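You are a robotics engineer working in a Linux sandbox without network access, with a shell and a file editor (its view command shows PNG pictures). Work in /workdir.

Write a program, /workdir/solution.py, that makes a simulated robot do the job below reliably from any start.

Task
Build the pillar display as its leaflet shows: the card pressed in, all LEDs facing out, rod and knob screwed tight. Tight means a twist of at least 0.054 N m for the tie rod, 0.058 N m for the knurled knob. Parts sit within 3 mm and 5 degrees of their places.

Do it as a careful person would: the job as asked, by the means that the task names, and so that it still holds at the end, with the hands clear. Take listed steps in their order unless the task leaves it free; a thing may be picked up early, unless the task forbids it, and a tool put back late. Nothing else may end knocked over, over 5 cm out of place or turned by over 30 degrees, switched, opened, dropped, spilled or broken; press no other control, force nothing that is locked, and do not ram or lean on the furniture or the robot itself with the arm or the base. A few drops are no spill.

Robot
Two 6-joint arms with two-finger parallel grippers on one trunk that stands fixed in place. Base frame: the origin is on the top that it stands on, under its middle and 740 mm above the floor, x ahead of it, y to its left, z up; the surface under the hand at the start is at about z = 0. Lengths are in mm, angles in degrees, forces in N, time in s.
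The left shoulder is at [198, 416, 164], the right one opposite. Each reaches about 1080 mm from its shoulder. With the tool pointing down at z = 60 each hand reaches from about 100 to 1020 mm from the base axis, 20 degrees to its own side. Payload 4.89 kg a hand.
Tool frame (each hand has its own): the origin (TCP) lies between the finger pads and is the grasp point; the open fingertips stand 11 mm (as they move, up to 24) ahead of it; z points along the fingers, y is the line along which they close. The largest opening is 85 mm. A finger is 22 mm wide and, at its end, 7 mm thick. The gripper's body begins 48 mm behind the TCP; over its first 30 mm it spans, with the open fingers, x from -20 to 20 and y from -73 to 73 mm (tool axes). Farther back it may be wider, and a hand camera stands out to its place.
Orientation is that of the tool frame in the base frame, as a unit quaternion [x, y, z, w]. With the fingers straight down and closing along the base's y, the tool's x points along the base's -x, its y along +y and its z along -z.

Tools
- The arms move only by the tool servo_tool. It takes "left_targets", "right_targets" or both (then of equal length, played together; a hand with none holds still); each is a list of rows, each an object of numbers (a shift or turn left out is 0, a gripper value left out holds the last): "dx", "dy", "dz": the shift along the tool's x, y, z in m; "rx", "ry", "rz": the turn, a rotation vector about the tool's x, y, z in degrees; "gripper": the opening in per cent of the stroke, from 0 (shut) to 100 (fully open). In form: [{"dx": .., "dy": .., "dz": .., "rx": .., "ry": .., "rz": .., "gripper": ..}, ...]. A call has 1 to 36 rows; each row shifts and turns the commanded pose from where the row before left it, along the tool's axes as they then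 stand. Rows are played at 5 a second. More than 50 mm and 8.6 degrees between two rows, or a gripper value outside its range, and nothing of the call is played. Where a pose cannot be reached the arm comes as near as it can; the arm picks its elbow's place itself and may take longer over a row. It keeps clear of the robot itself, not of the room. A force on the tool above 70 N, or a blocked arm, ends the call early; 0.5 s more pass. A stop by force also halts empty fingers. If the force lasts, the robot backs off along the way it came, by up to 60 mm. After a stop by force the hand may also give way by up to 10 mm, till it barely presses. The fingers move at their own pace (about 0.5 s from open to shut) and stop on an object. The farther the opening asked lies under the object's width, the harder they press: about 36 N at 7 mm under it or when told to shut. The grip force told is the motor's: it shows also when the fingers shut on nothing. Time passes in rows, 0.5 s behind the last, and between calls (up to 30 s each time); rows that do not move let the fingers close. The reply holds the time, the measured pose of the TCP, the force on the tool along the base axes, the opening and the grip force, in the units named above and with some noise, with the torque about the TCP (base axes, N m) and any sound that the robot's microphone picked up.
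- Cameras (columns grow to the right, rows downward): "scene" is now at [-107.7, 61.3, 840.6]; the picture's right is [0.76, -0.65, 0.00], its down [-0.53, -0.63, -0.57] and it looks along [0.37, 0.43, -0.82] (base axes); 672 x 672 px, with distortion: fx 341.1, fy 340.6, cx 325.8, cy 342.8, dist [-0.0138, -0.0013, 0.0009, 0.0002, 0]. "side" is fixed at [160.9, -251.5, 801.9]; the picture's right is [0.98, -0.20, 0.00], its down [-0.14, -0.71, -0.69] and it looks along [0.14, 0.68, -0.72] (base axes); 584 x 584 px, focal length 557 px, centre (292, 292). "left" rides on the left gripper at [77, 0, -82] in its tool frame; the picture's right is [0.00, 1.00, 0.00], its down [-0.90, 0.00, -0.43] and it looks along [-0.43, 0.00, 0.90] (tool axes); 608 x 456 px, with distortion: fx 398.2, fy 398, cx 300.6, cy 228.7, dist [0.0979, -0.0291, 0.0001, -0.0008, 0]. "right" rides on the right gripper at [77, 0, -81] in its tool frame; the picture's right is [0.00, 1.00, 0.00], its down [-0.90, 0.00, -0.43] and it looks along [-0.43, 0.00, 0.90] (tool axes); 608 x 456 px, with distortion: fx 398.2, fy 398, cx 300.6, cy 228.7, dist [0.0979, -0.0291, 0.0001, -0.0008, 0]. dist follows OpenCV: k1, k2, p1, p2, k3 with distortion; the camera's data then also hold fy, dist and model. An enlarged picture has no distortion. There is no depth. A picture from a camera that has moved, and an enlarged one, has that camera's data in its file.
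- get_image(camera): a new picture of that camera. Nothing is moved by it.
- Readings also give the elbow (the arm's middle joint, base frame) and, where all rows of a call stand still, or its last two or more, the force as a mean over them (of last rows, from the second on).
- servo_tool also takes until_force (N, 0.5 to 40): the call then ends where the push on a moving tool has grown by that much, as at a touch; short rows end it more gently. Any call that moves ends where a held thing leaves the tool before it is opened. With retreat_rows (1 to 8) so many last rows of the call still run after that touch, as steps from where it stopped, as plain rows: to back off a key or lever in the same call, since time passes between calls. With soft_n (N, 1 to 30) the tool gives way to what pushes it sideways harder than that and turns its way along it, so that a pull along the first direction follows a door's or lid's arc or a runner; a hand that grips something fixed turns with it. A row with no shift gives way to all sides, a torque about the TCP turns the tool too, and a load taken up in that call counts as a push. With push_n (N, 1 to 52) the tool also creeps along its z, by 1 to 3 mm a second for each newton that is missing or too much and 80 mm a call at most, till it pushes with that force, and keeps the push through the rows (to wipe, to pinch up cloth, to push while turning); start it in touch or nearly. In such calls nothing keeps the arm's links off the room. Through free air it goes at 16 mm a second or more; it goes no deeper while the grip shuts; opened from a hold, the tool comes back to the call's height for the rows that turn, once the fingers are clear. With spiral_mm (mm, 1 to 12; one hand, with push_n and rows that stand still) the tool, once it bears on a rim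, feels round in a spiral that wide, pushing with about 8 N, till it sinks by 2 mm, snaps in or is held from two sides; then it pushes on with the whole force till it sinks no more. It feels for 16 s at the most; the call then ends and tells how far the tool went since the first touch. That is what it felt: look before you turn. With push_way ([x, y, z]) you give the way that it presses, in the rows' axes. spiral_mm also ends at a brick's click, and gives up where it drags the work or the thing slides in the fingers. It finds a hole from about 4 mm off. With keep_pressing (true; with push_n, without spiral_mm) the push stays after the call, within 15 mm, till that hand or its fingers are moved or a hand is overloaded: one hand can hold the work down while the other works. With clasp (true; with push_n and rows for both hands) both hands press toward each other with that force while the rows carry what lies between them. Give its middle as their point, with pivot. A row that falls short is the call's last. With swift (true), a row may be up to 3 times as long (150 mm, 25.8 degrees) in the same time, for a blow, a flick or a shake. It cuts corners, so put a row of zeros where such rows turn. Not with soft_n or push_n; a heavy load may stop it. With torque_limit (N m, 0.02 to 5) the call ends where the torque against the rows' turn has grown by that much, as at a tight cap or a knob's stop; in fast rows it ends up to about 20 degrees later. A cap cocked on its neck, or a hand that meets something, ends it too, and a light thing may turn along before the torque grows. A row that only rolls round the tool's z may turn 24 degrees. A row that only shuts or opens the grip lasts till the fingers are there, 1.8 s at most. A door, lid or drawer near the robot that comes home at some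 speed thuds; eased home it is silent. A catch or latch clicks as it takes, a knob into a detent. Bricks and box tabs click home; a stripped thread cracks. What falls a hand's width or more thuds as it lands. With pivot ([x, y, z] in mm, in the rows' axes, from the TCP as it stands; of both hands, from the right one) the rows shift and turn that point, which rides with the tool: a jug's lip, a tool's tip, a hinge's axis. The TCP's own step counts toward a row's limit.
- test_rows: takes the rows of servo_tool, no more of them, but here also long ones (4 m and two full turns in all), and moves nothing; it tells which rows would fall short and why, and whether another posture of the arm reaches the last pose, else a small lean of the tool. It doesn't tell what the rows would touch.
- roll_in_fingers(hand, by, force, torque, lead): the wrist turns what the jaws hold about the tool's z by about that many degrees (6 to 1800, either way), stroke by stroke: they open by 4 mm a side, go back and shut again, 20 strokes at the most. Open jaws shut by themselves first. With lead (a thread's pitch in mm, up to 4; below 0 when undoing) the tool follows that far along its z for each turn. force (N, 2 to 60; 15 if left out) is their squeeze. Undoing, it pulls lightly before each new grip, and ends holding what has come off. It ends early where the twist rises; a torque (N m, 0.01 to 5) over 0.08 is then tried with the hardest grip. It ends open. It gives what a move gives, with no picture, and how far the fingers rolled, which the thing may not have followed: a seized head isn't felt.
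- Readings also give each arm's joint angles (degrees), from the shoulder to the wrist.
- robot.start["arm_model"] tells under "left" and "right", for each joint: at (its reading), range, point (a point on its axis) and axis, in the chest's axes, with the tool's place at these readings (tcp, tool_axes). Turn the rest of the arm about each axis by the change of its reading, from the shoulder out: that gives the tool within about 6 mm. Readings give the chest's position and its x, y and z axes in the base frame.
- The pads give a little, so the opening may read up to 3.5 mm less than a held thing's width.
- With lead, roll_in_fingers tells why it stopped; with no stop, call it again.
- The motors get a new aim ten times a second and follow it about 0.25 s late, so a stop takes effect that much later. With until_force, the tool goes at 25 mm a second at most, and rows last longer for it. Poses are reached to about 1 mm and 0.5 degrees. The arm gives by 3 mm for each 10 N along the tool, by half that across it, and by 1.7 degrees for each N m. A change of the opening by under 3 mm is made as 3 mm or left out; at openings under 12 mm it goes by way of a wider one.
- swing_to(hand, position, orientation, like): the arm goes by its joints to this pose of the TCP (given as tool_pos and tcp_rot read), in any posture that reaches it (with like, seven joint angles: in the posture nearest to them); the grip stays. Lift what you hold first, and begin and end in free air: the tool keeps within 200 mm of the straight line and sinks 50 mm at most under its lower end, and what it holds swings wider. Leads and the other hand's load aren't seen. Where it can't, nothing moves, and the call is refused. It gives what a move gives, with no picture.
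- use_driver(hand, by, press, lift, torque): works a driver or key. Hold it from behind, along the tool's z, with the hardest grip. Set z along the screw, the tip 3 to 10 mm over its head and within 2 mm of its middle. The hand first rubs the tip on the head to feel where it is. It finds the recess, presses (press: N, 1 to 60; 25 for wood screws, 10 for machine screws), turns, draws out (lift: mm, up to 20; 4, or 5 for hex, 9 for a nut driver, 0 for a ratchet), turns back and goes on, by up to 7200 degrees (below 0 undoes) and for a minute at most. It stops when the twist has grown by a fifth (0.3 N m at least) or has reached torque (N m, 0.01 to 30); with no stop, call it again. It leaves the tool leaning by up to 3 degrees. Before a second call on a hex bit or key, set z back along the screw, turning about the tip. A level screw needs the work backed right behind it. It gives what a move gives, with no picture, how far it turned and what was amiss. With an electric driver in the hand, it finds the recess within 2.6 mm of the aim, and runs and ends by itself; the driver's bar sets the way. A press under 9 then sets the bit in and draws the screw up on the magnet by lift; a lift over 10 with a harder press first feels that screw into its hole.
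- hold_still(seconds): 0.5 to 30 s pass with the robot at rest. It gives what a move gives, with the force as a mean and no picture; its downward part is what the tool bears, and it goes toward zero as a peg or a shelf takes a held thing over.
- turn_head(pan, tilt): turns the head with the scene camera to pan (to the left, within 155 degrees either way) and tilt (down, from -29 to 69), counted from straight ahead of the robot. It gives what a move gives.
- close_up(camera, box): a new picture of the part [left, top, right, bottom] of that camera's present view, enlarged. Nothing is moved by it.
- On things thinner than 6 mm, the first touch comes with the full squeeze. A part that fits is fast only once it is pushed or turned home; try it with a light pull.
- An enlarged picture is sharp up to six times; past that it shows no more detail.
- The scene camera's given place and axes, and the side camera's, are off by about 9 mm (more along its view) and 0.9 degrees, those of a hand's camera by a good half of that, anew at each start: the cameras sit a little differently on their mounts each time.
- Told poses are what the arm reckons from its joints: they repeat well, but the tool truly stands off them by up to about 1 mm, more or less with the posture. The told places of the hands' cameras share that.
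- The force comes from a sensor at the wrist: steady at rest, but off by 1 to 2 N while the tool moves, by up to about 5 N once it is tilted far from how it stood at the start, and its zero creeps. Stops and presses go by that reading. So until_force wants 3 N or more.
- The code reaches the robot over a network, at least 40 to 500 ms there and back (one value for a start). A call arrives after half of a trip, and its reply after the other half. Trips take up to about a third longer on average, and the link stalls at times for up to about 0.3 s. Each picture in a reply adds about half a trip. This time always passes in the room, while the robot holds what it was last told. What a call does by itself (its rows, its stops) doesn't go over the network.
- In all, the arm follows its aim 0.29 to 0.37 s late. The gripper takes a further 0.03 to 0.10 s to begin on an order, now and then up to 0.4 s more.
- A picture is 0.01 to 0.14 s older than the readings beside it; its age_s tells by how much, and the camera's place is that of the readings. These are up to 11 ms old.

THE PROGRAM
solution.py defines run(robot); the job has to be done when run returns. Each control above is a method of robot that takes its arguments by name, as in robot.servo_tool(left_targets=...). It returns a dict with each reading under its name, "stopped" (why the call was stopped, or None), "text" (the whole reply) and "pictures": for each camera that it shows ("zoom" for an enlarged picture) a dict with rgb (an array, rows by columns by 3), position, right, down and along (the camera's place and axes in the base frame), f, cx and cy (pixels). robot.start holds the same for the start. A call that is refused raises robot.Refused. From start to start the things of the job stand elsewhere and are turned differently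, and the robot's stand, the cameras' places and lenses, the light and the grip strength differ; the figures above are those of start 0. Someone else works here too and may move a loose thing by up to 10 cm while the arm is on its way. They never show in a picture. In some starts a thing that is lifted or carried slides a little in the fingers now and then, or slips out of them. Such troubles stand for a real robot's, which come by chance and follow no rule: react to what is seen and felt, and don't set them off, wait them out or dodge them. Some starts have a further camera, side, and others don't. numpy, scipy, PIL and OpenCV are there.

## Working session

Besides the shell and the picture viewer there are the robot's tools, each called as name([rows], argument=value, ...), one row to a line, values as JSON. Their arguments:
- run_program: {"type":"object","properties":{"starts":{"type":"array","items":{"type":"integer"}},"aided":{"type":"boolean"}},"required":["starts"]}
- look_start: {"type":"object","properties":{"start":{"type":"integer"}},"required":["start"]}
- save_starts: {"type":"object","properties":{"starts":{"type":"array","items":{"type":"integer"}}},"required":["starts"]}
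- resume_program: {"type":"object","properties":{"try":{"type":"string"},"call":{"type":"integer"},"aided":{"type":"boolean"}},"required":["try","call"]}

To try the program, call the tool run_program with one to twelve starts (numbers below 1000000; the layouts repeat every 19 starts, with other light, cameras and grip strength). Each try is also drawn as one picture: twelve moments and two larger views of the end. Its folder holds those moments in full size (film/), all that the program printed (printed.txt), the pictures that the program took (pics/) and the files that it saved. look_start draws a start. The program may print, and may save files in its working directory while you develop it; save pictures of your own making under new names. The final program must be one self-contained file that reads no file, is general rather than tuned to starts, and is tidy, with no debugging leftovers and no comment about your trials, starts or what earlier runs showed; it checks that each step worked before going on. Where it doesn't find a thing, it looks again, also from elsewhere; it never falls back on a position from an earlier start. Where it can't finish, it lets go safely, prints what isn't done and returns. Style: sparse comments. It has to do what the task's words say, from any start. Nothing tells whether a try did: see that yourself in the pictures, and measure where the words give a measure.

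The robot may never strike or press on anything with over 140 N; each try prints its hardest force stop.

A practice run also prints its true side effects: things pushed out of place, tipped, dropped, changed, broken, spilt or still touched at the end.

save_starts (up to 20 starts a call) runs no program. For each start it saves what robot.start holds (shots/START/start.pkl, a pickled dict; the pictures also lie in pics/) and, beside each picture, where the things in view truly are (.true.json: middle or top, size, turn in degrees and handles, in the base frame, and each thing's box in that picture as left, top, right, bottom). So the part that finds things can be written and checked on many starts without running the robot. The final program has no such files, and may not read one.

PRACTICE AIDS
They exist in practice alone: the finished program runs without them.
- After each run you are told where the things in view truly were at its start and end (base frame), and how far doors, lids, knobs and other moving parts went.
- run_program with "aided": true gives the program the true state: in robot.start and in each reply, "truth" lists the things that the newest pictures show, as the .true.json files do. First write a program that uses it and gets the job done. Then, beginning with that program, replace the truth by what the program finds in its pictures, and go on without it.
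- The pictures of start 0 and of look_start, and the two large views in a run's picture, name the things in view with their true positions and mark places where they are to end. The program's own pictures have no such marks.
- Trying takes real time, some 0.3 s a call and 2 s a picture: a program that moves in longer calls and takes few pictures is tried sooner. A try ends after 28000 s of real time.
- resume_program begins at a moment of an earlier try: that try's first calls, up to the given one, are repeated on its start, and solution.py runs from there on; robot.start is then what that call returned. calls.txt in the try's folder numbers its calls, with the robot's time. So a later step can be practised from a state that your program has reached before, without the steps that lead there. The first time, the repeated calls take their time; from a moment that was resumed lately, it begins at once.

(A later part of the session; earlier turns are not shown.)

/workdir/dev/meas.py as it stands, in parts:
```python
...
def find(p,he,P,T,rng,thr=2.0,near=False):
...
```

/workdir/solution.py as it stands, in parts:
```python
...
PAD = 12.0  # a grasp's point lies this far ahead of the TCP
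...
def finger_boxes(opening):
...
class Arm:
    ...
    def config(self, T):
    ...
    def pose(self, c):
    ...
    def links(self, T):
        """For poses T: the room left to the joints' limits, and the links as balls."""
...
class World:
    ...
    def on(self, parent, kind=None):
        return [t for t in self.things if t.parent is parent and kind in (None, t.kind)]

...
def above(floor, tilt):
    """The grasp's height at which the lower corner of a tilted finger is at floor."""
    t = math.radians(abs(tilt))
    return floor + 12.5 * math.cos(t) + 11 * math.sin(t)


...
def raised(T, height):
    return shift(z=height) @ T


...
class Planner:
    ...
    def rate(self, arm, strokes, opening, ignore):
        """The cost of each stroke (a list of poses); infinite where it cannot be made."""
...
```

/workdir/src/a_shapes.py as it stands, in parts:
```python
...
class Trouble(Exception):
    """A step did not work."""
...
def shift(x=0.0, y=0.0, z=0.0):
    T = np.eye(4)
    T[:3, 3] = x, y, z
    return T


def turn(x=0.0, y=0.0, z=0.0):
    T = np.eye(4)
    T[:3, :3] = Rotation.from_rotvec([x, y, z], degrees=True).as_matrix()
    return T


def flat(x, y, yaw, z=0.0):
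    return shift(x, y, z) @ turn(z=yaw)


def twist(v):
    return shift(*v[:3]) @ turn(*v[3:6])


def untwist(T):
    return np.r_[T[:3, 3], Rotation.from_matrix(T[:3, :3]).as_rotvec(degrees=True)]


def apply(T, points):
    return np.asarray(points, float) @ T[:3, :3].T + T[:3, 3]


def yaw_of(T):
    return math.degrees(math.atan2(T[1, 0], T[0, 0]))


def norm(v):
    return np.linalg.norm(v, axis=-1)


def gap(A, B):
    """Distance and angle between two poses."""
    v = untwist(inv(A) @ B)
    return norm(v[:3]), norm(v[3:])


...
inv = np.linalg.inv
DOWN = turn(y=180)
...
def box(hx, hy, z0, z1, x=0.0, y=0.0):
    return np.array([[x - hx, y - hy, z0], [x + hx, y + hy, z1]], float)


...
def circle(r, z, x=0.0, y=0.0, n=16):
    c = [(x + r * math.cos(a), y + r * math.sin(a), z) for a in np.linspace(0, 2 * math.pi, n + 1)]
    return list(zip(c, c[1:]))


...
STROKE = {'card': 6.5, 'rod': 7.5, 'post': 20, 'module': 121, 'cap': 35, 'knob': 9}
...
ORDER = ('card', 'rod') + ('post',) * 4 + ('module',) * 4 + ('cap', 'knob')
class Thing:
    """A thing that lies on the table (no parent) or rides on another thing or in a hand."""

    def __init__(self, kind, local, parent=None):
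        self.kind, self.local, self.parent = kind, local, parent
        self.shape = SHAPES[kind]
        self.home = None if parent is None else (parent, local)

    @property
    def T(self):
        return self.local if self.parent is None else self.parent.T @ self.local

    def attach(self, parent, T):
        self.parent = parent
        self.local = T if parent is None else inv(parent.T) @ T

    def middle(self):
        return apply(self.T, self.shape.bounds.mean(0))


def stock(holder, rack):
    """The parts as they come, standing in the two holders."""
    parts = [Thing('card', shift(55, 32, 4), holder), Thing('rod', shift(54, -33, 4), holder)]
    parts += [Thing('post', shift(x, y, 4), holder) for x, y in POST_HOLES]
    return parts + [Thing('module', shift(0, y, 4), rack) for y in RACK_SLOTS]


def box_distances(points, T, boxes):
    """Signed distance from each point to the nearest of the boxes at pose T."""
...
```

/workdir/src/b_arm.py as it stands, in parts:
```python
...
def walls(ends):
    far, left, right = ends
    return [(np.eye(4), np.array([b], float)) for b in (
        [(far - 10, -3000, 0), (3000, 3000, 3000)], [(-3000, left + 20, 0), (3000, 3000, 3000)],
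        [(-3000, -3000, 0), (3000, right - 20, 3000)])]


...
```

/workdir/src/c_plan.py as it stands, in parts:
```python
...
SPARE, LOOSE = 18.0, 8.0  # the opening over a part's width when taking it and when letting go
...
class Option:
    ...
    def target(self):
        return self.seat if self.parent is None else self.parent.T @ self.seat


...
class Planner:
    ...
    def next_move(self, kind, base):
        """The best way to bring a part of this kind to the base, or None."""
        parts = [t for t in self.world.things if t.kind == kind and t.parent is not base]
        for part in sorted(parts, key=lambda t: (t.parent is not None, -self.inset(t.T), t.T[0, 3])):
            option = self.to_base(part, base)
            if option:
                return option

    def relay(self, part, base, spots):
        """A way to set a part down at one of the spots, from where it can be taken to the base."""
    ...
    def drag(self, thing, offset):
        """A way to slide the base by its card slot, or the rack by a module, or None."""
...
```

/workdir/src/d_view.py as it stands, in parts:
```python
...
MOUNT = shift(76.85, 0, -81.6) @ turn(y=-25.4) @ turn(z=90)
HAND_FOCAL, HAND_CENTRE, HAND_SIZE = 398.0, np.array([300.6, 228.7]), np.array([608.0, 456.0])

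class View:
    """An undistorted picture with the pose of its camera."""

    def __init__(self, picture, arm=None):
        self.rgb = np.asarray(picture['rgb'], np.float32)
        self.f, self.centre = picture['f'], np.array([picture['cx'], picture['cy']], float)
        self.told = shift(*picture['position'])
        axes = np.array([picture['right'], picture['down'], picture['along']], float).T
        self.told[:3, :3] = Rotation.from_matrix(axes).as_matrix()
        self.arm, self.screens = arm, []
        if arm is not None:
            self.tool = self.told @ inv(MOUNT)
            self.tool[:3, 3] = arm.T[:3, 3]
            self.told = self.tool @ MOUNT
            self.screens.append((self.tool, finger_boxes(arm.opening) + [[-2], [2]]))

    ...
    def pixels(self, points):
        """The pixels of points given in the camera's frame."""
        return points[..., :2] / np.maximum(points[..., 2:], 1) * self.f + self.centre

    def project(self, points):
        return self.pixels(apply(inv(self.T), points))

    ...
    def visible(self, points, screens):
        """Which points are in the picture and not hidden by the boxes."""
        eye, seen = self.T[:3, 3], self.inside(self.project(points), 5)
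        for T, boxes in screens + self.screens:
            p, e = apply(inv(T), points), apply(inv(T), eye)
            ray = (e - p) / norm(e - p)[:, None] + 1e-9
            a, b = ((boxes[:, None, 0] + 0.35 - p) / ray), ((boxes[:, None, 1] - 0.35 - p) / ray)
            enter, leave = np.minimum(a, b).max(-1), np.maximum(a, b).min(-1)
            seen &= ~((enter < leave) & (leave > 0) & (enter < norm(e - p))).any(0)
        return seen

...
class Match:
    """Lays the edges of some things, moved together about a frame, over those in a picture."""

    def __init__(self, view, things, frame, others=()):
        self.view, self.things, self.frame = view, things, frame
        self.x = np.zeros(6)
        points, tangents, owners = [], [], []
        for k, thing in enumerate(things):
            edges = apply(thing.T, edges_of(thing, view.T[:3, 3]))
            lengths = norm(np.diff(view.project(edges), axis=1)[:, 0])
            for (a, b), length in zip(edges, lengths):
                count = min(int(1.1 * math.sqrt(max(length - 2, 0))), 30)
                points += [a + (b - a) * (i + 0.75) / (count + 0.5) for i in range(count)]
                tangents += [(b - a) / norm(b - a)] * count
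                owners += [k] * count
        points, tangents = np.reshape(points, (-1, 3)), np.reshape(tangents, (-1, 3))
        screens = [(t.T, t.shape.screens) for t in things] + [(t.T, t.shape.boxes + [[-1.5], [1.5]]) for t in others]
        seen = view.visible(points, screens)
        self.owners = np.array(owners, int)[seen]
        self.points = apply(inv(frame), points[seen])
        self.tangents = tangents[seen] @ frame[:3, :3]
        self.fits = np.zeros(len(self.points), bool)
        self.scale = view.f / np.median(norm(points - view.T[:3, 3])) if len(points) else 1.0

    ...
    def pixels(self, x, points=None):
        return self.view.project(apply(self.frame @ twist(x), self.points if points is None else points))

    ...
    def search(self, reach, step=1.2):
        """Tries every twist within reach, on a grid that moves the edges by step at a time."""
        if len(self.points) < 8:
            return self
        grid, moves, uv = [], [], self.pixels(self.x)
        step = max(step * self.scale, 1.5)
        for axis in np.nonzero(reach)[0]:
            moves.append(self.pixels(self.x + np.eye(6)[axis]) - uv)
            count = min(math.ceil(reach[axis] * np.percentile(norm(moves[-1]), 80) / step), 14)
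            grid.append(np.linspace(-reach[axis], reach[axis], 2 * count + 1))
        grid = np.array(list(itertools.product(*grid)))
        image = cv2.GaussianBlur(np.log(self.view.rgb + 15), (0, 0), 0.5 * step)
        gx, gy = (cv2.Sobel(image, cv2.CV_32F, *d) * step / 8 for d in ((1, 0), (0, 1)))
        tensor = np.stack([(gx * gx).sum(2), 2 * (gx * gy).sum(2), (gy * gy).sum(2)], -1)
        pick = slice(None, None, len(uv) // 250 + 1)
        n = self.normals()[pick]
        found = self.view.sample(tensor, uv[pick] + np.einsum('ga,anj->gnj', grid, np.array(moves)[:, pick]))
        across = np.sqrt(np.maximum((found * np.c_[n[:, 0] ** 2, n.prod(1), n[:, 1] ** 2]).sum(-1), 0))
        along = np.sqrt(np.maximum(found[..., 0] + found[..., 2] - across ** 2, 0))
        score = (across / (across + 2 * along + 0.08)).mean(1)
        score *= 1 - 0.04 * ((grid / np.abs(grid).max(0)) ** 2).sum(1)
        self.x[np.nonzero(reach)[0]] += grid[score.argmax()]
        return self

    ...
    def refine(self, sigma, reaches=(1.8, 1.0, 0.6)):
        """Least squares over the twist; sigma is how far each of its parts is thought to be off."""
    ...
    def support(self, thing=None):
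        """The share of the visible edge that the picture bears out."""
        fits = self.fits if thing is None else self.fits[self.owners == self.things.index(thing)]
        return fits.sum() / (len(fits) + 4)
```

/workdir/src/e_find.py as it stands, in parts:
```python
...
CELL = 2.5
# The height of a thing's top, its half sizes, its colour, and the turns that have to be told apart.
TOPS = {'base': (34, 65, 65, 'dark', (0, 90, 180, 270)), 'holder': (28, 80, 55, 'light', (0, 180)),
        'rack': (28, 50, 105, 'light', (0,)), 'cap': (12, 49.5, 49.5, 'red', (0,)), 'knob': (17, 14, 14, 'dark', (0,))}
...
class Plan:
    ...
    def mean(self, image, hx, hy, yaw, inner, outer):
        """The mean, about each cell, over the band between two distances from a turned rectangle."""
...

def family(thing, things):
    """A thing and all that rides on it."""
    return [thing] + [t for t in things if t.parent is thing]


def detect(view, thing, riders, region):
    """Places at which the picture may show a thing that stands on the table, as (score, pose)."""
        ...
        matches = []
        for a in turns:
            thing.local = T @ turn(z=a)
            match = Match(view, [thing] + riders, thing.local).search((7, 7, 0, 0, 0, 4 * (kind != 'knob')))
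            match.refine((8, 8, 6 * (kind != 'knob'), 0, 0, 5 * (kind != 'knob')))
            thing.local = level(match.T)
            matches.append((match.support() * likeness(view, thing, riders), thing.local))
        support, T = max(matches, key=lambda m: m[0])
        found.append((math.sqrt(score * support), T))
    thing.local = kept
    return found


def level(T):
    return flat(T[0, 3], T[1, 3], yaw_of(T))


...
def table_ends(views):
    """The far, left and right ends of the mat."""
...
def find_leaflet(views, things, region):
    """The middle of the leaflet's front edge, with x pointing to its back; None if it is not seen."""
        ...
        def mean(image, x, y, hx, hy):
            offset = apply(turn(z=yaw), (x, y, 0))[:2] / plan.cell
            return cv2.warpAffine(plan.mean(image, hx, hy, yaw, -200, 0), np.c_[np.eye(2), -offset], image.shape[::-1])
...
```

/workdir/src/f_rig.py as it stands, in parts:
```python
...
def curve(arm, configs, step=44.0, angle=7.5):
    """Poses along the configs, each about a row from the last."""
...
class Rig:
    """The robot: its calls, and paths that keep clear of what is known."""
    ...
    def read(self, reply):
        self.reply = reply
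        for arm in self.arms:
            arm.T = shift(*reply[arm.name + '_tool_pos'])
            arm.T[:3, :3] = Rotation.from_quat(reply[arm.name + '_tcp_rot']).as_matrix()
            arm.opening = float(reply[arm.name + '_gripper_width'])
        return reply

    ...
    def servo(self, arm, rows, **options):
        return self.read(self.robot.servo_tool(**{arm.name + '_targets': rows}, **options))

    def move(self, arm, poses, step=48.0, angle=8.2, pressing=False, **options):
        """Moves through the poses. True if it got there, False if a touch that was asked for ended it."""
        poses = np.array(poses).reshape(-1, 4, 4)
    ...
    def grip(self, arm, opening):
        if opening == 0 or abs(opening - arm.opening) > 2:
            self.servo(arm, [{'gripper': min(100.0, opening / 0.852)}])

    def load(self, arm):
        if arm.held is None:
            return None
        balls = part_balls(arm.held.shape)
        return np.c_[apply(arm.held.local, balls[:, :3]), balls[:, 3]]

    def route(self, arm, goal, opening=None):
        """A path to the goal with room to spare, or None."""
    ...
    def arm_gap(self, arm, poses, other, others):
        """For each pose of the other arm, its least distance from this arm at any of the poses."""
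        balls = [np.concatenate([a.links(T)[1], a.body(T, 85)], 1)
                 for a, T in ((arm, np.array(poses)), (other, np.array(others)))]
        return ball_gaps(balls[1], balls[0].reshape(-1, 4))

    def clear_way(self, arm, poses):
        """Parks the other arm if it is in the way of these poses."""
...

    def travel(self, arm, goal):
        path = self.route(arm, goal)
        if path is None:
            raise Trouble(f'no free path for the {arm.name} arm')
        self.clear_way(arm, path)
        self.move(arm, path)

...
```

```bash
cd /workdir && python3 - <<'E'
p='/workdir/src/d_view.py'; s=open(p).read()
a=s.index("class View:"); b=s.index("    @property\n    def T(self):\n        return self.told if")
s=s[:a]+'''class View:
    """An undistorted picture with the pose of its camera, and the boxes and balls of the robot that hide things."""

    def __init__(self, rgb, f, centre, told, arm=None, screens=(), balls=np.zeros((0, 4))):
        self.rgb, self.f, self.centre, self.told = np.asarray(rgb, np.float32), f, np.array(centre), told
        self.arm, self.screens, self.balls = arm, list(screens), balls

'''+s[b:]
s=s.replace('''        for T, boxes in screens + self.screens:''','''        rays, centres = (points - eye) / norm(points - eye)[:, None], self.balls[:, :3] - eye
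        along = np.clip(rays @ centres.T, 0, norm(points - eye)[:, None])
        seen &= (norm(rays[:, None] * along[..., None] - centres) > self.balls[:, 3]).all(1)
        for T, boxes in screens + self.screens:''')
s=s.replace("def __init__(self, view, things, frame, others=()):","def __init__(self, view, things, frame, others=(), along=None):")
s=s.replace('''    """Lays the edges of some things, moved together about a frame, over those in a picture."""
''','''    """Lays the edges of some things, moved together about a frame, over those in a picture.

    With along, only the edges that run that way are used.
    """
''')
s=s.replace('''        seen = view.visible(points, screens)
''','''        seen = view.visible(points, screens)
        if along is not None:
            seen &= np.abs(tangents @ along) > 0.7
''')
s=s.replace("if len(self.points) < 8:","if len(self.points) < 5:")
open(p,'w').write(s)

p='/workdir/src/f_rig.py'; s=open(p).read()
a=s.index("    def travel(")
s=s[:a]+'''    def travel(self, arm, goal, parking=True):
        path, other = self.route(arm, goal), self.world.other(arm)
        if path is None or not parking and self.arm_gap(arm, path, other, [other.T])[0] < 10:
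            raise Trouble(f'the {arm.name} arm has no free path')
        if parking:
            self.clear_way(arm, path)
        self.move(arm, path)

    def feel(self, arm, goal, force=6.0, step=4.0, slack=0.0):
        """Goes toward the goal until it is within slack of it (True) or meets something twice at one place."""
        last = None
        for _ in range(5):
            if self.move(arm, goal, step, until_force=force) or gap(goal, arm.T)[0] < slack:
                return True
            if last is not None and gap(last, arm.T)[0] < 1:
                break
            last = arm.T
        return False

    def view(self, arm, tool, rgb=np.zeros((456, 608, 3)), f=HAND_FOCAL, centre=HAND_CENTRE):
        """The view from the hand at a tool pose; without a picture it tells what could be seen from there."""
        other = self.world.other(arm)
        screens = [(tool, finger_boxes(arm.opening) + [[-2], [2]])]
        if arm.held is not None:
            screens.append((tool @ arm.held.local, arm.held.shape.screens))
        balls = [arm.links(tool[None])[1][0, :19], other.links(other.T[None])[1][0], arm.column, other.column]
        return View(rgb, f, centre, tool @ MOUNT, arm, screens, np.concatenate(balls))

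    def enlarged(self, camera, edges):
        picture = self.robot.close_up(camera=camera, box=edges)['pictures']['zoom']
        T = shift(*picture['position'])
        T[:3, :3] = Rotation.from_matrix(np.transpose([picture[k] for k in ('right', 'down', 'along')])).as_matrix()
        return picture['rgb'], picture['f'], (picture['cx'], picture['cy']), T

    def picture(self, arm, points=None, margin=12.0):
        """A picture from the hand, enlarged to the points if there are any."""
        low, size = np.zeros(2), HAND_SIZE
        if points is not None:
            uv = np.clip(self.view(arm, arm.T).project(points), 0, HAND_SIZE)
            size = HAND_SIZE * np.clip(((np.ptp(uv, axis=0) + 2 * margin) / HAND_SIZE).max(), 0.2, 1)
            low = np.clip((uv.min(0) + uv.max(0) - size) / 2, 0, HAND_SIZE - size)
        rgb, f, centre, camera = self.enlarged(arm.name, np.r_[low, np.minimum(low + size, HAND_SIZE)].round().tolist())
        tool = camera @ inv(MOUNT)
        tool[:3, 3] = arm.T[:3, 3]
        return self.view(arm, tool, rgb, f, centre)

    def head_picture(self, pan, tilt):
        self.read(self.robot.turn_head(pan=pan, tilt=tilt))
        return View(*self.enlarged('scene', [0, 0, 672, 672]))
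'''
s=s.replace('''        return self.read(self.robot.servo_tool(**{arm.name + '_targets': rows}, **options))
''','''        self.read(self.robot.servo_tool(**{arm.name + '_targets': rows}, **options))
        trace(self, arm, rows, options)  # DBG
        return self.reply
''')
open(p,'w').write(s)

p='/workdir/src/a_shapes.py'; s=open(p).read()
s=s.replace('''    def middle(self):
        return apply(self.T, self.shape.bounds.mean(0))
''','''    def corners(self):
        return apply(self.T, list(itertools.product(*self.shape.bounds.T)))
''')
open(p,'w').write(s)

p='/workdir/src/e_find.py'; s=open(p).read()
s=s.replace('''def family(thing, things):
    """A thing and all that rides on it."""
    return [thing] + [t for t in things if t.parent is thing]


''','')
s=s.replace('''# The height of a thing's top, its half sizes, its colour, and the turns that have to be told apart.
''','''SURE = {'base': 0.7, 'holder': 0.6, 'rack': 0.45, 'cap': 0.65, 'knob': 0.75}  # the score of a plain find
# The height of a thing's top, its half sizes, its colour, and the turns that have to be told apart.
''')
s=s.replace("found.append((math.sqrt(score * support), T))","found.append((math.sqrt(score * support) / SURE[kind], T))")
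open(p,'w').write(s)
E
cat > src/g_sight.py <<'E'


# ---------------------------------------------------------------- looking

class Moved(Trouble):
    """A thing was found in a new place, so the plan has to be made anew."""


def aimed(point, yaw, tilt, side, distance):
    """The tool pose at which the hand's camera has the point in its picture, clear of the fingers."""
    seen = MOUNT[:3, 3] + distance * turn(y=-19)[:3, 2]
    return flat(*point[:2], yaw, point[2]) @ DOWN @ turn(x=side) @ turn(y=tilt) @ shift(*-seen)


def extent(things):
    return np.concatenate([t.corners() for t in things])


class Sight:
    """Finds the things and keeps their places up to date."""

    def __init__(self, rig, planner):
        self.rig, self.world, self.planner = rig, rig.world, planner
        self.kit = {kind: Thing(kind, np.eye(4)) for kind in TOPS}
        self.stock = stock(self.kit['holder'], self.kit['rack'])
        self.views, self.ends = [], None

    def family(self, thing):
        return [thing] + [t for t in self.stock + list(self.kit.values()) if t.parent is thing]

    def match(self, view, things, frame, along=None):
        others = [t for t in self.world.things if t not in things and not isinstance(t.parent, Arm)]
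        return Match(view, things, frame, others, along)

    def spot(self, view, thing, centre=None):
        """The likeliest place of a thing in a view, as (score, pose); a score of 1 is a plain find."""
        far, left, right = self.ends
        centre, reach = (view.T[:2, 3], 520) if centre is None else (centre, 260)
        region = ((max(centre[0] - reach, 0), min(centre[0] + reach, far)), (centre[1] - reach, centre[1] + reach))
        others = [t for t in self.world.things if t.parent is None and t is not thing]
        found = [(score, T) for score, T in detect(view, thing, self.family(thing)[1:], region)
                 if all(box_distances(T[:3, 3], t.T, t.shape.boxes) > 5 for t in others)]
        return max(found, key=lambda f: f[0], default=(0.0, None))

    def admit(self, thing, T):
        thing.attach(None, T)
        self.world.things += [t for t in self.family(thing) if t not in self.world.things]

    def survey(self):
        """Looks round from high up; the shoulders stay as they are until it is known what stands near them."""
        self.views = [self.rig.head_picture(pan, 62) for pan in (45, -45)]
        self.ends = table_ends(self.views)
        best = {kind: (0.0, None) for kind in self.kit}
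        for pitch, lean in ((-25, 0), (-15, 27), (-15, -27), (5, 0)):
            for arm in self.world.arms:
                heading = arm.config(arm.T)[0]
                poses = arm.pose(np.array([(heading, reach, 720, math.radians(pitch), math.radians(lean), 0)
                                           for reach in range(300, 541, 40)]))
                for T in sorted(poses, key=lambda T: abs(T[0, 3] - 380)):
                    try:
                        self.rig.travel(arm, T, parking=False)
                    except Trouble:
                        continue
                    self.views.append(self.rig.picture(arm))
                    for kind, thing in self.kit.items():
                        if best[kind][0] < 1.1:
                            best[kind] = max(best[kind], self.spot(self.views[-1], thing), key=lambda f: f[0])
                    break
            self.ends = table_ends(self.views)
            self.world.fixed = walls(self.ends)
        note('survey', len(self.views), np.round(self.ends), *[f'{k} {s:.2f}' for k, (s, T) in best.items()])  # DBG
        for kind, (score, T) in best.items():
            if score > 0.85:
                self.admit(self.kit[kind], T)
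        self.world.fixed.append((np.eye(4), box(500, 3000, 0, 270, 950)[None]))
        for thing in self.kit.values():
            if thing not in self.world.things:
                self.locate(thing)
        self.fence()

    def fence(self):
        things = [t for t in self.kit.values() if t.parent is None]
        y = self.kit['base'].T[1, 3]
        leaflet = find_leaflet(self.views, things, ((200, self.ends[0]), (y - 550, y + 550)))
        note('leaflet', None if leaflet is None else np.round([*apply(leaflet, (97, 0, 0))[:2], yaw_of(leaflet) - 90]))  # DBG
        self.world.fence(shift(extent(things)[:, 0].max() + 20, y) if leaflet is None else leaflet, self.ends)

    def around(self, point, distances, near=None):
        """Poses that look at a point, each with a cost; those turned like near are liked best."""
        poses = []
        for yaw, tilt, side, distance in itertools.product(range(0, 360, 30), (-8, 8, 24), (0, 20, -20), distances):
            T = aimed(point, yaw, tilt, side, distance)
            cost = abs(tilt - 8) / 12 + abs(side) / 8 + (distance - distances[0]) / 50
            poses.append((cost + (0 if near is None else gap(near, T)[1] / 25), T))
        return poses

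    def vantage(self, arms, things, poses):
        """Takes one of the arms to one of the poses from which the things show well; returns that arm."""
        choices = []
        for arm in arms:
            costs = self.planner.rate(arm, [[T] for _, T in poses], arm.opening, load=self.rig.load(arm))
            costs += [cost + 4 * (not arm.calibrated) for cost, _ in poses]
            for k in np.argsort(costs)[:10]:
                if costs[k] < np.inf:
                    count = len(self.match(self.rig.view(arm, poses[k][1]), things, np.eye(4)).points) if things else 1
                    choices.append((costs[k] - 7 * math.log(count + 1), arm, poses[k][1]))
        for _, arm, T in sorted(choices, key=lambda c: c[0]):
            if self.rig.route(arm, T):
                self.rig.travel(arm, T)
                return arm
        raise Trouble('no place to look from')

    def locate(self, thing, arms=None):
        """Searches the table for a thing, beginning where it was last seen."""
        known = thing in self.world.things
        last = np.mean([t.T[:2, 3] for t in ([thing] if known else self.world.things or self.world.arms)], 0)
        spots = [last + (x, y) for x, y in ((0, 0), (70, 70), (-70, -70))] * known
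        spots += sorted(itertools.product((200, 480), range(-600, 901, 250)), key=lambda p: norm(p - last))
        best = (0.0, None)
        for k, spot in enumerate(spots):
            try:
                arm = self.vantage(arms or self.world.arms, [], self.around([*spot, 0], (470, 540)))
            except Trouble:
                continue
            view = self.rig.picture(arm)
            best = max(best, self.spot(view, thing, last if known and k < 3 else None), key=lambda f: f[0])
            note('locate', thing.kind, np.round(spot), f'{best[0]:.2f}', view=view)  # DBG
            if best[0] > max(0.75, 1 - 0.05 * k):
                return self.admit(thing, best[1])
        raise Trouble(f'the {thing.kind} was not found')

    def fit(self, view, thing, reach=12.0, loose=0.0):
        turning = thing.kind != 'knob'
        match = self.match(view, self.family(thing), level(thing.T)).search((reach, reach, 0, 0, 0, 4 * turning))
        return match.refine((6, 6, 0.7 * turning + 6 * loose, loose, loose, 4 * turning))

    def look(self, arms, thing, near=None, poses=()):
        """Measures where a thing stands on the table."""
        family, before = self.family(thing), thing.T
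        middle = extent(family).mean(0)
        distance = 170 + 0.8 * np.ptp(extent(family), axis=0).max()
        arm = self.vantage(arms, family, list(poses) + [
            (cost + 6, T) for cost, T in self.around(middle, (distance, distance + 70), near)])
        match = self.fit(self.rig.picture(arm, extent(family), 22), thing)
        note('look', thing.kind, match=match)  # DBG
        if match.support() < 0.5:
            self.locate(thing, arms)
            raise Moved(f'the {thing.kind} has to be looked at again')
        thing.local = match.T
        if gap(before, thing.T)[0] > 15:
            raise Moved(f'the {thing.kind} was moved')
        return match

    def calibrate(self, arm):
        """Finds how the hand's camera sits on its mount, from views of one thing from several sides."""
        if arm.calibrated:
            return
        self.rig.grip(arm, 85)
        plans = []
        for thing in (t for t in self.kit.values() if t.parent is None and t.kind != 'knob'):
            middle = apply(thing.T, (0, 0, 30))
            heading = math.degrees(arm.config(shift(*middle) @ DOWN)[0])
            wishes = [[aimed(middle, heading + roll + more, tilt + lean, side, distance + back)
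                       for back in (0, 50, 110) for more in (0, 25, -25) for lean in (0, -18, 14) for side in (0, 18, -18)]
                      for roll, tilt, distance in ((-110, 5, 250), (-55, 20, 420), (0, 0, 240), (55, 20, 420), (110, 5, 250))]
            costs = [self.planner.rate(arm, np.array(w)[:, None], 85) + np.arange(len(w)) / 12 for w in wishes]
            poses = [w[c.argmin()] for w, c in zip(wishes, costs) if c.min() < np.inf]
            plans.append((sum(min(c.min(), 25) for c in costs) + 12 * (thing.kind != 'base'), thing, poses))
        _, thing, poses = min(plans, key=lambda p: p[0])
        matches = []
        for T in poses:
            if self.rig.route(arm, T):
                self.rig.travel(arm, T)
                matches.append(self.fit(self.rig.picture(arm, thing.corners(), 35), thing, 16, 1.0))
                note('cal', thing.kind, match=matches[-1])  # DBG
        matches = [m for m in matches if m.support() > 0.55]
        if len(matches) >= 3:
            def residuals(v):
                arm.eye = twist(v[:6])
                errors = [m.errors(m.pixels(np.r_[v[6:9], 0, 0, v[9]]))[m.fits] / m.scale / math.sqrt(m.fits.sum())
                          for m in matches]
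                return np.concatenate([e / 0.1 for e in errors] + [v / (5, 5, 7, 0.6, 0.6, 0.6, 30, 30, 0.3, 10)])
            result = least_squares(residuals, np.zeros(10))
            misfit = 0.1 * norm(residuals(result.x)[:-10]) / math.sqrt(len(matches))
            note('eye', arm.name, len(matches), result.x, f'{misfit:.2f}')  # DBG
            if misfit < 0.7:
                thing.local, arm.calibrated = level(thing.T) @ flat(*result.x[[6, 7, 9]]), True
                return
            arm.eye = np.eye(4)
        self.locate(thing)
        raise Trouble(f'the {arm.name} camera could not be set up')

    def pinpoint(self, arm, part):
        """Measures a part by itself, from close above."""
        leaning, round_ = part.kind == 'rod', bool(part.shape.rounds)
        frame = part.T @ shift(z=24 if part.parent else 0)
        match = self.match(self.rig.picture(arm, part.corners(), 25), [part], frame)
        match.search((0, 0, 0, 5, 5, 0) if leaning else (3, 3, 0, 0, 0, 0))
        match.refine((0.6, 0.6, 0.5, 3, 3, 0) if leaning else (2, 2, 0.4, 0.3, 0.3, 2 * (not round_)))
        note('pin', part.kind, match=match)  # DBG
        if match.support() < 0.4:
            raise Trouble(f'the {part.kind} is not where it was seen')
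        part.attach(part.parent, match.change @ part.T)

    def in_hand(self, arm):
        """Measures how the held part has slid in the fingers, by the edges that run across them."""
        part = arm.held
        view = self.rig.picture(arm, part.corners(), 20)
        view.screens.pop()
        match = Match(view, [part], arm.T @ shift(z=PAD), along=arm.T[:3, 1])
        match.refine((0.4, 0, 1, 0, 0.5, 0), (1.2, 0.6))
        note('hand', part.kind, match=match)  # DBG
        part.attach(arm, match.change @ part.T)
E
cat > src/h_job.py <<'E'


# ---------------------------------------------------------------- the job

TIGHT = 0.08  # N m
NAMES = {'card': 'card', 'rod': 'tie rod', 'post': 'corner post', 'module': 'LED module', 'cap': 'cap', 'knob': 'knob'}


def hops(kind):
    """Offsets to try in turn when a part does not go in."""
    if kind == 'module':
        return [(x, y) for y in (0, 2.5, -2.5) for x in (0, 1.6, -1.6, 3.2, -3.2)]
    rings = [(r * math.cos(a), r * math.sin(a)) for r, n in ((1.8, 6), (3.6, 10))
             for a in np.arange(n) * 2 * math.pi / n]
    return [(0, 0)] + rings


class Job:
    def __init__(self, robot):
        self.rig = Rig(robot)
        self.world = self.rig.world
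        self.planner = Planner(self.world)
        self.sight = Sight(self.rig, self.planner)
        self.base, self.rack = self.sight.kit['base'], self.sight.kit['rack']
        self.todo = list(ORDER)
        self.rack_moved = np.zeros(2)

    def clearance(self, part, grasp):
        """How far the hand rises along a part to have its fingers well over it."""
        return part.shape.height - apply(grasp.G, (0, 0, PAD))[2] + 40

    def seize(self, option):
        """Looks at a part and shuts the fingers on it."""
        part, arm, grasp = option.part, option.arm, option.grasp
        over = shift(z=self.clearance(part, grasp)) @ grasp.G
        self.sight.calibrate(arm)
        self.rig.grip(arm, 85)
        self.sight.look([arm], part.parent or part, part.T @ grasp.G)
        self.rig.grip(arm, grasp.width + SPARE)
        self.rig.travel(arm, part.T @ over)
        self.sight.pinpoint(arm, part)
        self.rig.move(arm, [part.T @ over, part.T @ shift(z=-28) @ over], 15)
        reached = self.rig.feel(arm, part.T @ grasp.G)
        if reached:
            self.rig.grip(arm, 0)
        note('seize', part.kind, reached, arm.opening, untwist(inv(arm.T) @ part.T @ grasp.G), self.rig.force(arm))  # DBG
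        if not reached or abs(arm.opening - grasp.width) > 2.5:
            self.rig.grip(arm, grasp.width + SPARE)
            self.rig.move(arm, part.T @ over, 15)
            raise Trouble(f'the fingers missed the {part.kind}')

    def take(self, option):
        part, arm, grasp = option.part, option.arm, option.grasp
        self.seize(option)
        if part.parent is self.rack and len(self.world.on(self.rack)) == 1 and norm(self.rack_moved) > 20:
            self.slide(option, self.rack, -self.rack_moved)
        pad = shift(z=PAD)
        off = untwist(inv(arm.T @ pad) @ part.T @ grasp.G @ pad) * (1, 0, 1, 0, 1, 0)
        lifted = part.T @ shift(z=36) @ grasp.G
        part.attach(arm, arm.T @ pad @ twist(off) @ inv(grasp.G @ pad))
        arm.held, part.gripped = part, arm.opening
        self.rig.move(arm, lifted, 10)

    def slide(self, option, thing, offset):
        self.rig.move(option.arm, shift(*offset) @ option.arm.aim, 6)
        thing.local = shift(*offset) @ thing.local
        if thing is self.rack:
            self.rack_moved = self.rack_moved + offset

    def let_go(self, option):
        arm = option.arm
        self.rig.grip(arm, option.grasp.width + LOOSE)
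        self.rig.move(arm, raised(arm.aim, self.clearance(option.part, option.grasp)), 15)

    def make_room(self):
        offsets = self.planner.make_room(self.base, self.rack, self.todo)
        note('room', *offsets)  # DBG
        for thing, offset in zip((self.rack, self.base), offsets):
            option = self.planner.drag(thing, offset) if offset.any() else None
            if option:
                self.seize(option)
                self.slide(option, thing, offset)
                self.let_go(option)

    def prepare(self):
        main = min(self.world.arms, key=lambda arm: norm(arm.foot - self.base.T[:3, 3]))
        self.sight.calibrate(main)
        for kind in ('rack', 'holder'):
            self.sight.look(self.world.arms, self.sight.kit[kind])
        self.sight.fence()
        self.make_room()

    def choose(self, kind):
        option = self.planner.next_move(kind, self.base)
        if option is None and kind in self.sight.kit:
            part = self.sight.kit[kind]
            option = self.planner.relay(part, self.base, self.sight.free_spots(part))
        if option is None:
            self.make_room()
            raise Trouble(f'no arm can bring the {kind} to the base')
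        note('choose', kind, option.arm.name, f'{option.cost:.1f}', np.round(option.seat[:3, 3]))  # DBG
        return option

    def height(self, option):
        """How far the part is above its seat."""
        return option.part.T[2, 3] - option.target[2, 3]

    def aim(self, option):
        """Measures the seat and the held part from beside the seat, then goes over it."""
        part, arm = option.part, option.arm

        def over(height):
            return raised(option.target @ inv(part.local), STROKE[part.kind] + height)
        x, y = over(0)[:3, 0] * (1, 1, 0), over(0)[:3, 1]
        poses = [((abs(a) + abs(b) + h) / 30, shift(*(a * x / norm(x) + b * y)) @ over(h))
                 for a in (0, -40) for b in (22, -22, 50, -50) for h in (25, 55)]
        self.sight.look([arm], option.parent, over(0), poses)
        self.sight.in_hand(arm)
        self.rig.travel(arm, over(20))

    def insert(self, option):
        """Lowers the held part into its seat, feeling for it."""
        part, arm = option.part, option.arm
        height = STROKE[part.kind] + 2
        for hop in hops(part.kind):
            goal = option.target @ shift(*hop) @ inv(part.local)
            self.rig.move(arm, raised(goal, height + 3), 8)
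            note('over', part.kind, hop, untwist(inv(option.target @ shift(*hop)) @ part.T))  # DBG
            self.rig.feel(arm, raised(goal, -4), 6, 3.5, 6)
            note('touch', part.kind, untwist(inv(option.target) @ part.T), self.rig.force(arm))  # DBG
            height = self.height(option)
            if self.holds(option):
                return
            self.rig.move(arm, raised(arm.aim, 3))
        raise Trouble(f'the {part.kind} does not go in')

    def holds(self, option):
        """Finishes what the first touch began, and tells whether the part may be let go."""
        kind, height = option.part.kind, self.height(option)
        if kind == 'card':
            return height < 10 and self.press_card(option)
        if kind in ('rod', 'knob'):
            return height < STROKE[kind] + 2 and self.start_thread(option)
        return height < 3

    def press_card(self, option):
        arm = option.arm
        for force in (15, 25, 38):
            self.rig.move(arm, raised(arm.aim, -self.height(option) - force * 0.3 - 3), 2, until_force=force)
            note('card', force, f'{self.height(option):.1f}', self.rig.reply.get('heard'), self.rig.force(arm))  # DBG
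            if 'heard' in self.rig.reply or self.height(option) < 1.5:
                self.rig.feel(arm, raised(arm.aim, -8), 10, 2)
                note('card', f'{self.height(option):.1f}', self.rig.force(arm))  # DBG
                return True
        return False

    def start_thread(self, option):
        """Gives the part half a turn and tries with a light pull whether the thread has taken."""
        part, arm = option.part, option.arm
        axis, start = option.target, raised(arm.aim, -1)
        poses = [axis @ turn(z=-a) @ inv(axis) @ start for a in range(0, 151, 15)]
        self.rig.move(arm, poses, pressing=True)
        note('turned', f'{self.height(option):.1f}', self.rig.force(arm))  # DBG
        self.rig.move(arm, raised(poses[-1], 1), pressing=True)
        rest = self.rig.force(arm)[2]
        self.rig.move(arm, raised(poses[-1], 3), pressing=True)
        pull = rest - self.rig.force(arm)[2]
        note('pull', f'{self.height(option):.1f}', rest, pull)  # DBG
        self.rig.move(arm, raised(poses[-1], 0.8))
        return pull > 1.2

    def tighten(self, option):
        part, arm = option.part, option.arm
        self.rig.grip(arm, option.grasp.width + LOOSE)
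        roll = arm.config(arm.T)[5]
        centred = arm.config(shift(*option.target[:2, 3], arm.T[2, 3]) @ DOWN)
        self.rig.move(arm, curve(arm, [arm.config(arm.aim), np.r_[centred[:5], roll]]))
        for _ in range(4):
            stopped = self.rig.read(self.rig.robot.roll_in_fingers(hand=arm.name, by=900, lead=1.0, torque=TIGHT))['stopped']
            arm.aim = arm.T
            note('roll', stopped, self.rig.reply.get('fingers rolled'), arm.T[:3, 3], self.rig.reply.get('heard'))  # DBG
            if stopped:
                break

    def place(self, option):
        part, arm = option.part, option.arm
        if option.parent is None:
            self.rig.travel(arm, raised(option.target @ inv(part.local), 20))
            self.rig.feel(arm, raised(option.target @ inv(part.local), -4), 4, 3, 6)
        else:
            self.aim(option)
            self.insert(option)
        arm.held = None
        part.attach(option.parent, option.target)
        if option.parent is self.base and part.kind in ('rod', 'knob'):
            self.tighten(option)
        self.let_go(option)
        self.sight.pinpoint(arm, Thing(part.kind, part.local, part.parent)) if 0 else None  # DBG

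    def step(self):
        kind = self.todo[0]
        option = self.choose(kind)
        self.take(option)
        self.place(option)
        if option.parent is self.base:
            self.todo.pop(0)

    def persist(self, action, attempts=6):
        for attempt in range(attempts):
            try:
                return action()
            except Trouble as trouble:
                print(f'Trying again: {trouble}.')
                if attempt == attempts - 1 or any(arm.held for arm in self.world.arms):
                    raise

    def run(self):
        self.sight.survey()
        self.persist(self.prepare)
        while self.todo:
            self.persist(self.step)


def run(robot):
    job = Job(robot)
    start_notes(job)  # DBG
    try:
        job.run()
        print('The pillar display is built.')
    except Trouble as trouble:
        print(f'Stopped: {trouble}. Not done:', ', '.join(NAMES[kind] for kind in job.todo))
E
cat > dev/notes.py <<'E'
import pickle,time,os
np.set_printoptions(precision=2,suppress=True,linewidth=200)
NOTES={'n':0,'job':None,'log':None}
def start_notes(job):
    NOTES['job']=job; NOTES['log']=open('log.txt','w'); NOTES['trace']=open('trace.txt','w'); NOTES['t0']=time.time(); os.makedirs('dbg',exist_ok=True)
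def note(*a,match=None,view=None):
    job=NOTES['job']; a=list(a)
    if job is None: return
    if match is not None or view is not None:
        NOTES['n']+=1; name=f"dbg/{NOTES['n']:03d}_{a[0]}_{a[1]}"; v=view or match.view
        im=np.clip(v.rgb*1.5,0,255).astype(np.uint8)
        if match is not None:
            for p,f in zip(match.pixels(match.x),match.fits): cv2.circle(im,tuple((p*16).astype(int)),16,(255,255,0) if f else (255,0,255),-1,cv2.LINE_AA,4)
            a+=[f'n={len(match.points)} s={match.support():.2f}',match.x]
        a+=[f"#{NOTES['n']}"]
        cv2.imwrite(name+'.jpg',im[...,::-1],[cv2.IMWRITE_JPEG_QUALITY,88])
        th=job.world.things
        pickle.dump(dict(rgb=v.rgb.astype(np.uint8),f=v.f,centre=v.centre,told=v.told,eye=None if v.arm is None else v.arm.eye,screens=v.screens,balls=v.balls,ends=job.sight.ends,
            things=[(t.kind,t.T,th.index(t.parent) if t.parent in th else ('arm' if t.parent else None)) for t in th],
            chosen=[] if match is None else [th.index(t) for t in match.things if t in th],frame=None if match is None else match.frame),open(name+'.pkl','wb'))
    print(f"{job.rig.reply['time_s']:.0f}",*a,file=NOTES['log'],flush=True)
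def trace(rig,arm,rows,options):
    if NOTES['job'] is None: return
    r=rig.reply
    print(r['time_s'],arm.name[0],len(rows),options,arm.T[:3,3],arm.opening,r[arm.name+'_wrist_force'],(r['stopped'] or '')[:110],r.get('heard',''),[v for k,v in r.items() if 'reach' in k] or '',file=NOTES['trace'],flush=True)
E
cat > dev/build.py <<'E'
import sys,glob
s=''.join(open(p).read() for p in sorted(glob.glob('/workdir/src/*.py')))
if sys.argv[1:]==['final']: s=''.join(l for l in s.splitlines(True) if not l.rstrip().endswith('# DBG'))
else:
    s+='\n\n'+open('/workdir/dev/notes.py').read()
    for t in sys.argv[1:]: s+='\n\n'+open(t).read()
open('/workdir/solution.py','w').write(s)
compile(s,'solution.py','exec'); print(len(s.splitlines()),'lines')
E
python3 dev/build.py
```

```text
1603 lines
```

run_program(starts=[9])

```text
start 9: the program ran to its end; ended at 538 s after 193 calls; force stops 0; side effects: none; picture: runs/026_start9/film.png
truly, at the start (base frame, mm): pillar base middle [384.0, 127.0, 21.0], turned 53.0 degrees; corner post middle [345.0, 440.0, 75.0], turned -106.0 degrees; corner post middle [330.0, 387.0, 75.0], turned -106.0 degrees; corner post middle [407.0, 423.0, 75.0], turned -106.0 degrees; corner post middle [392.0, 370.0, 75.0], turned -106.0 degrees; narrow led module middle [322.0, -73.0, 64.0], turned -92.0 degrees; narrow led module middle [376.0, -75.0, 64.0], turned -92.0 degrees; narrow led module middle [430.0, -77.0, 64.0], turned -92.0 degrees; narrow led module middle [484.0, -78.0, 64.0], turned -92.0 degrees; pillar cap middle [213.0, -157.0, 13.0], turned -178.0 degrees; player card middle [377.0, 317.0, 34.0], turned -106.0 degrees; tie rod middle [312.0, 337.0, 83.0], turned -106.0 degrees; knurled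 knob middle [217.0, 0.0, 9.0], turned -54.0 degrees; post holder middle [361.0, 379.0, 14.0], turned -106.0 degrees; pillar leaflet middle [624.0, 140.0, 133.0], turned -90.0 degrees; module holder middle [403.0, -76.0, 14.0], turned -92.0 degrees
truly, at the end (base frame, mm): pillar base middle [384.0, 127.0, 21.0], turned 53.0 degrees; corner post middle [331.0, 120.0, 85.0], turned 143.0 degrees; corner post middle [391.0, 75.0, 85.0], turned -127.0 degrees; corner post middle [377.0, 180.0, 85.0], turned -127.0 degrees; corner post middle [436.0, 134.0, 85.0], turned -127.0 degrees; narrow led module middle [322.0, -73.0, 64.0], turned -92.0 degrees; narrow led module middle [376.0, -75.0, 64.0], turned -92.0 degrees; narrow led module middle [430.0, -77.0, 64.0], turned -92.0 degrees; narrow led module middle [484.0, -78.0, 64.0], turned -92.0 degrees; pillar cap middle [213.0, -157.0, 13.0], turned -178.0 degrees; player card middle [369.0, 136.0, 65.0], turned 53.0 degrees; tie rod middle [384.0, 127.0, 105.0], turned -166.0 degrees; knurled knob middle [217.0, 0.0, 9.0], turned -54.0 degrees; module holder middle [403.0, -76.0, 14.0], turned -92.0 degrees; pillar leaflet middle [624.0, 140.0, 133.0], turned -90.0 degrees
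Trying again: the rack has to be looked at again.
Trying again: the rack has to be looked at again.
Trying again: the rack has to be looked at again.
Trying again: the rack has to be looked at again.
Trying again: the rack has to be looked at again.
Trying again: the rack has to be looked at again.
Stopped: the rack has to be looked at again. Not done: LED module, LED module, LED module, LED module, cap, knob
```

```bash
cd /workdir && cut -c1-150 runs/026_start9/log.txt | head -90
```

```text
55 survey 10 [  740.   700. -1260.] base 1.15 holder 1.32 rack 1.20 cap 0.00 knob 1.18
61 locate cap [480 150] 0.00 #1
69 locate cap [200 150] 0.00 #2
72 locate cap [480 400] 0.00 #3
78 locate cap [200 400] 0.00 #4
82 locate cap [ 480 -100] 0.00 #5
93 locate cap [ 200 -100] 1.35 #6
93 leaflet [627. 139. -90.]
99 cal base n=209 s=0.91 [ 0.76 -3.34 -2.62  0.2  -0.53 -0.  ] #7
102 cal base n=177 s=0.84 [ 1.92  4.87 -1.73  0.73  0.16  0.01] #8
106 cal base n=207 s=0.89 [-2.3   6.47 -3.38  0.3   0.39 -0.03] #9
109 cal base n=183 s=0.93 [-10.44   3.84  -2.65  -0.43   0.5    0.02] #10
113 cal base n=192 s=0.91 [-10.89  -0.14  -2.74  -0.68   0.17  -0.  ] #11
113 eye left 5 [-5.34  4.71 -1.06 -0.32  0.47 -0.14 -4.31  0.46  0.06  0.27] 0.20
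119 look rack n=435 s=0.58 [-2.13  3.96  1.22  0.    0.    0.03] #12
125 look holder n=496 s=0.78 [-3.14  6.02  0.02  0.    0.    0.24] #13
125 leaflet [627. 141. -90.]
125 room [0. 0.] [0. 0.]
125 choose card left 3.3 [ 0. 17. 36.]
131 look holder n=453 s=0.82 [ 0.21  0.3  -0.08  0.    0.   -0.  ] #14
136 pin card n=57 s=0.74 [ 0.07  0.93  0.    0.07 -0.    0.26] #15
142 seize card True 7.1 [-0.54  0.44  0.15 -0.39  0.   -0.1 ] [-1.85  0.44  1.13]
151 look base n=204 s=0.97 [-0.11  0.01  0.41  0.    0.    0.02] #16
151 hand card n=12 s=0.69 [ 0.    0.    0.25  0.   -0.14  0.  ] #17
155 over card (0, 0) [ 0.28  0.48 11.81 -0.24  0.15 -0.08]
156 touch card [ 0.54  0.16  1.4  -0.05  0.03 -0.17] [ 0.5  0.7 -4.2]
159 card 15 -0.7 snap [-3.1   0.84 12.72]
162 card -0.7 [-0.2  0.1  1. ]
165 choose rod left 0.3 [ 0.  0. 26.]
169 look holder n=384 s=0.84 [-0.23  0.45 -0.01  0.    0.    0.25] #18
173 pin rod n=126 s=0.65 [-0.17  0.17  0.15  2.26 -1.95  0.  ] #19
181 seize rod True 12.0 [ 0.34 -0.07  0.1  -0.03 -0.07 -0.16] [0.3  0.11 0.77]
187 look base n=274 s=0.84 [-0.06  0.33 -0.04  0.    0.    0.03] #20
187 hand rod n=27 s=0.42 [ 0.05  0.    0.37  0.   -0.06  0.  ] #21
191 over rod (0, 0) [-0.31 -0.71 12.67 -0.21 -0.    0.08]
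194 touch rod [-0.37 -0.09  5.67 -0.06  0.05  0.08] [-0.4  0.6  0.7]
200 turned 5.2 [-0.01  0.55  0.14]
202 pull 5.2 -2.61 5.950000000000001
266 roll None 890.0 [383.2 126.5 148.8] None
324 roll None 900.0 [383.3 126.3 146.3] None
357 roll the twist at the wrist rose to the torque asked for 201.0 [383.2 126.4 146. ] None
360 choose post left 0.3 [-38. -38.  14.]
364 look holder n=410 s=0.94 [-0.08  0.12 -0.01  0.    0.   -0.01] #22
368 pin post n=122 s=0.95 [-0.11 -0.03 -0.08 -0.15 -0.01 -0.01] #23
375 seize post True 15.2 [-0.36 -0.02  0.29 -0.06 -0.31 -0.09] [ 0.1  -0.19  0.47]
383 look base n=375 s=0.77 [ 0.16  0.44  0.1   0.    0.   -0.03] #24
383 hand post n=50 s=0.31 [-0.02  0.   -0.18  0.    0.32  0.  ] #25
387 over post (0, 0) [-0.3   0.3  25.49  0.1   0.04  0.23]
389 touch post [-0.02  0.76  1.59  0.1   0.04  0.23] [0.3 0.3 0.8]
393 choose post left 0.1 [-38.  38.  14.]
398 look holder n=279 s=0.94 [ 0.27  0.16 -0.01  0.    0.    0.  ] #26
402 pin post n=123 s=0.96 [-0.26  0.33  0.03  0.1  -0.12 -0.12] #27
409 seize post True 15.2 [-0.38  0.09 -0.32  0.24 -0.07 -0.16] [ 0.01 -0.15  0.49]
417 look base n=315 s=0.70 [ 0.24  0.08 -0.22  0.    0.    0.06] #28
417 hand post n=49 s=0.89 [0.04 0.   0.29 0.   0.16 0.  ] #29
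421 over post (0, 0) [ 0.65  1.53 25.35  0.33  0.02 -0.08]
424 touch post [-0.34  0.24  0.15  0.04  0.16 -0.08] [-0.36  0.72  7.93]
427 choose post left 0.1 [ 38. -38.  14.]
432 look holder n=250 s=0.97 [ 0.08  0.01 -0.23  0.    0.   -0.01] #30
436 pin post n=123 s=0.95 [ 0.05 -0.33  0.25 -0.06 -0.01  0.01] #31
442 seize post True 15.2 [ 0.17 -0.49 -0.12  0.14  0.15 -0.23] [0.18 0.   0.56]
447 look base n=457 s=0.79 [-0.51 -0.59  0.49  0.    0.    0.02] #32
447 hand post n=49 s=0.92 [-0.13  0.    0.09  0.   -0.02  0.  ] #33
451 over post (0, 0) [-0.63 -0.09 25.14  0.01  0.29 -0.32]
454 touch post [-0.15  0.22 -0.46 -0.06  0.15 -0.32] [-0.83  0.51  6.91]
458 choose post left 0.1 [38. 38. 14.]
463 look holder n=156 s=0.97 [-0.17  0.08 -0.33  0.    0.    0.06] #34
466 pin post n=132 s=0.94 [ 0.32 -0.1   0.07 -0.18 -0.08 -0.26] #35
473 seize post True 14.7 [ 0.4  -0.39 -0.34 -0.18 -0.02 -0.13] [0.15 0.04 0.65]
478 look base n=439 s=0.73 [ 0.08 -0.47 -0.23  0.    0.   -0.  ] #36
478 hand post n=49 s=0.92 [-0.11  0.   -0.16  0.   -0.16  0.  ] #37
482 over post (0, 0) [-0.45 -0.21 24.63 -0.15  0.25  0.15]
485 touch post [-0.59  0.31  1.83 -0.15  0.25  0.15] [0.1 0.4 0.5]
488 choose module left 4.9 [38. -0. 34.]
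493 look rack n=533 s=0.41 [ 1.45 -0.27  0.13  0.    0.   -0.94] #38
497 locate rack [402. -76.] 1.25 #39
497 choose module left 4.9 [38. -0. 34.]
501 look rack n=532 s=0.41 [-0.89 -0.77 -0.18  0.    0.   -0.06] #40
505 locate rack [402. -76.] 1.27 #41
505 choose module left 4.9 [38. -0. 34.]
509 look rack n=532 s=0.44 [-1.29 -0.88 -0.11  0.    0.   -0.55] #42
513 locate rack [402. -76.] 1.26 #43
513 choose module left 4.9 [38. -0. 34.]
517 look rack n=534 s=0.39 [-1.09 -0.75  0.03  0.    0.   -0.05] #44
521 locate rack [402. -76.] 1.27 #45
521 choose module left 4.9 [38. -0. 34.]
526 look rack n=534 s=0.41 [-0.88 -0.94 -0.07  0.    0.   -0.05] #46
529 locate rack [402. -76.] 1.28 #47
529 choose module left 4.9 [38. -0. 34.]
534 look rack n=532 s=0.39 [ 4.05 -0.66  0.37  0.    0.    0.14] #48
```

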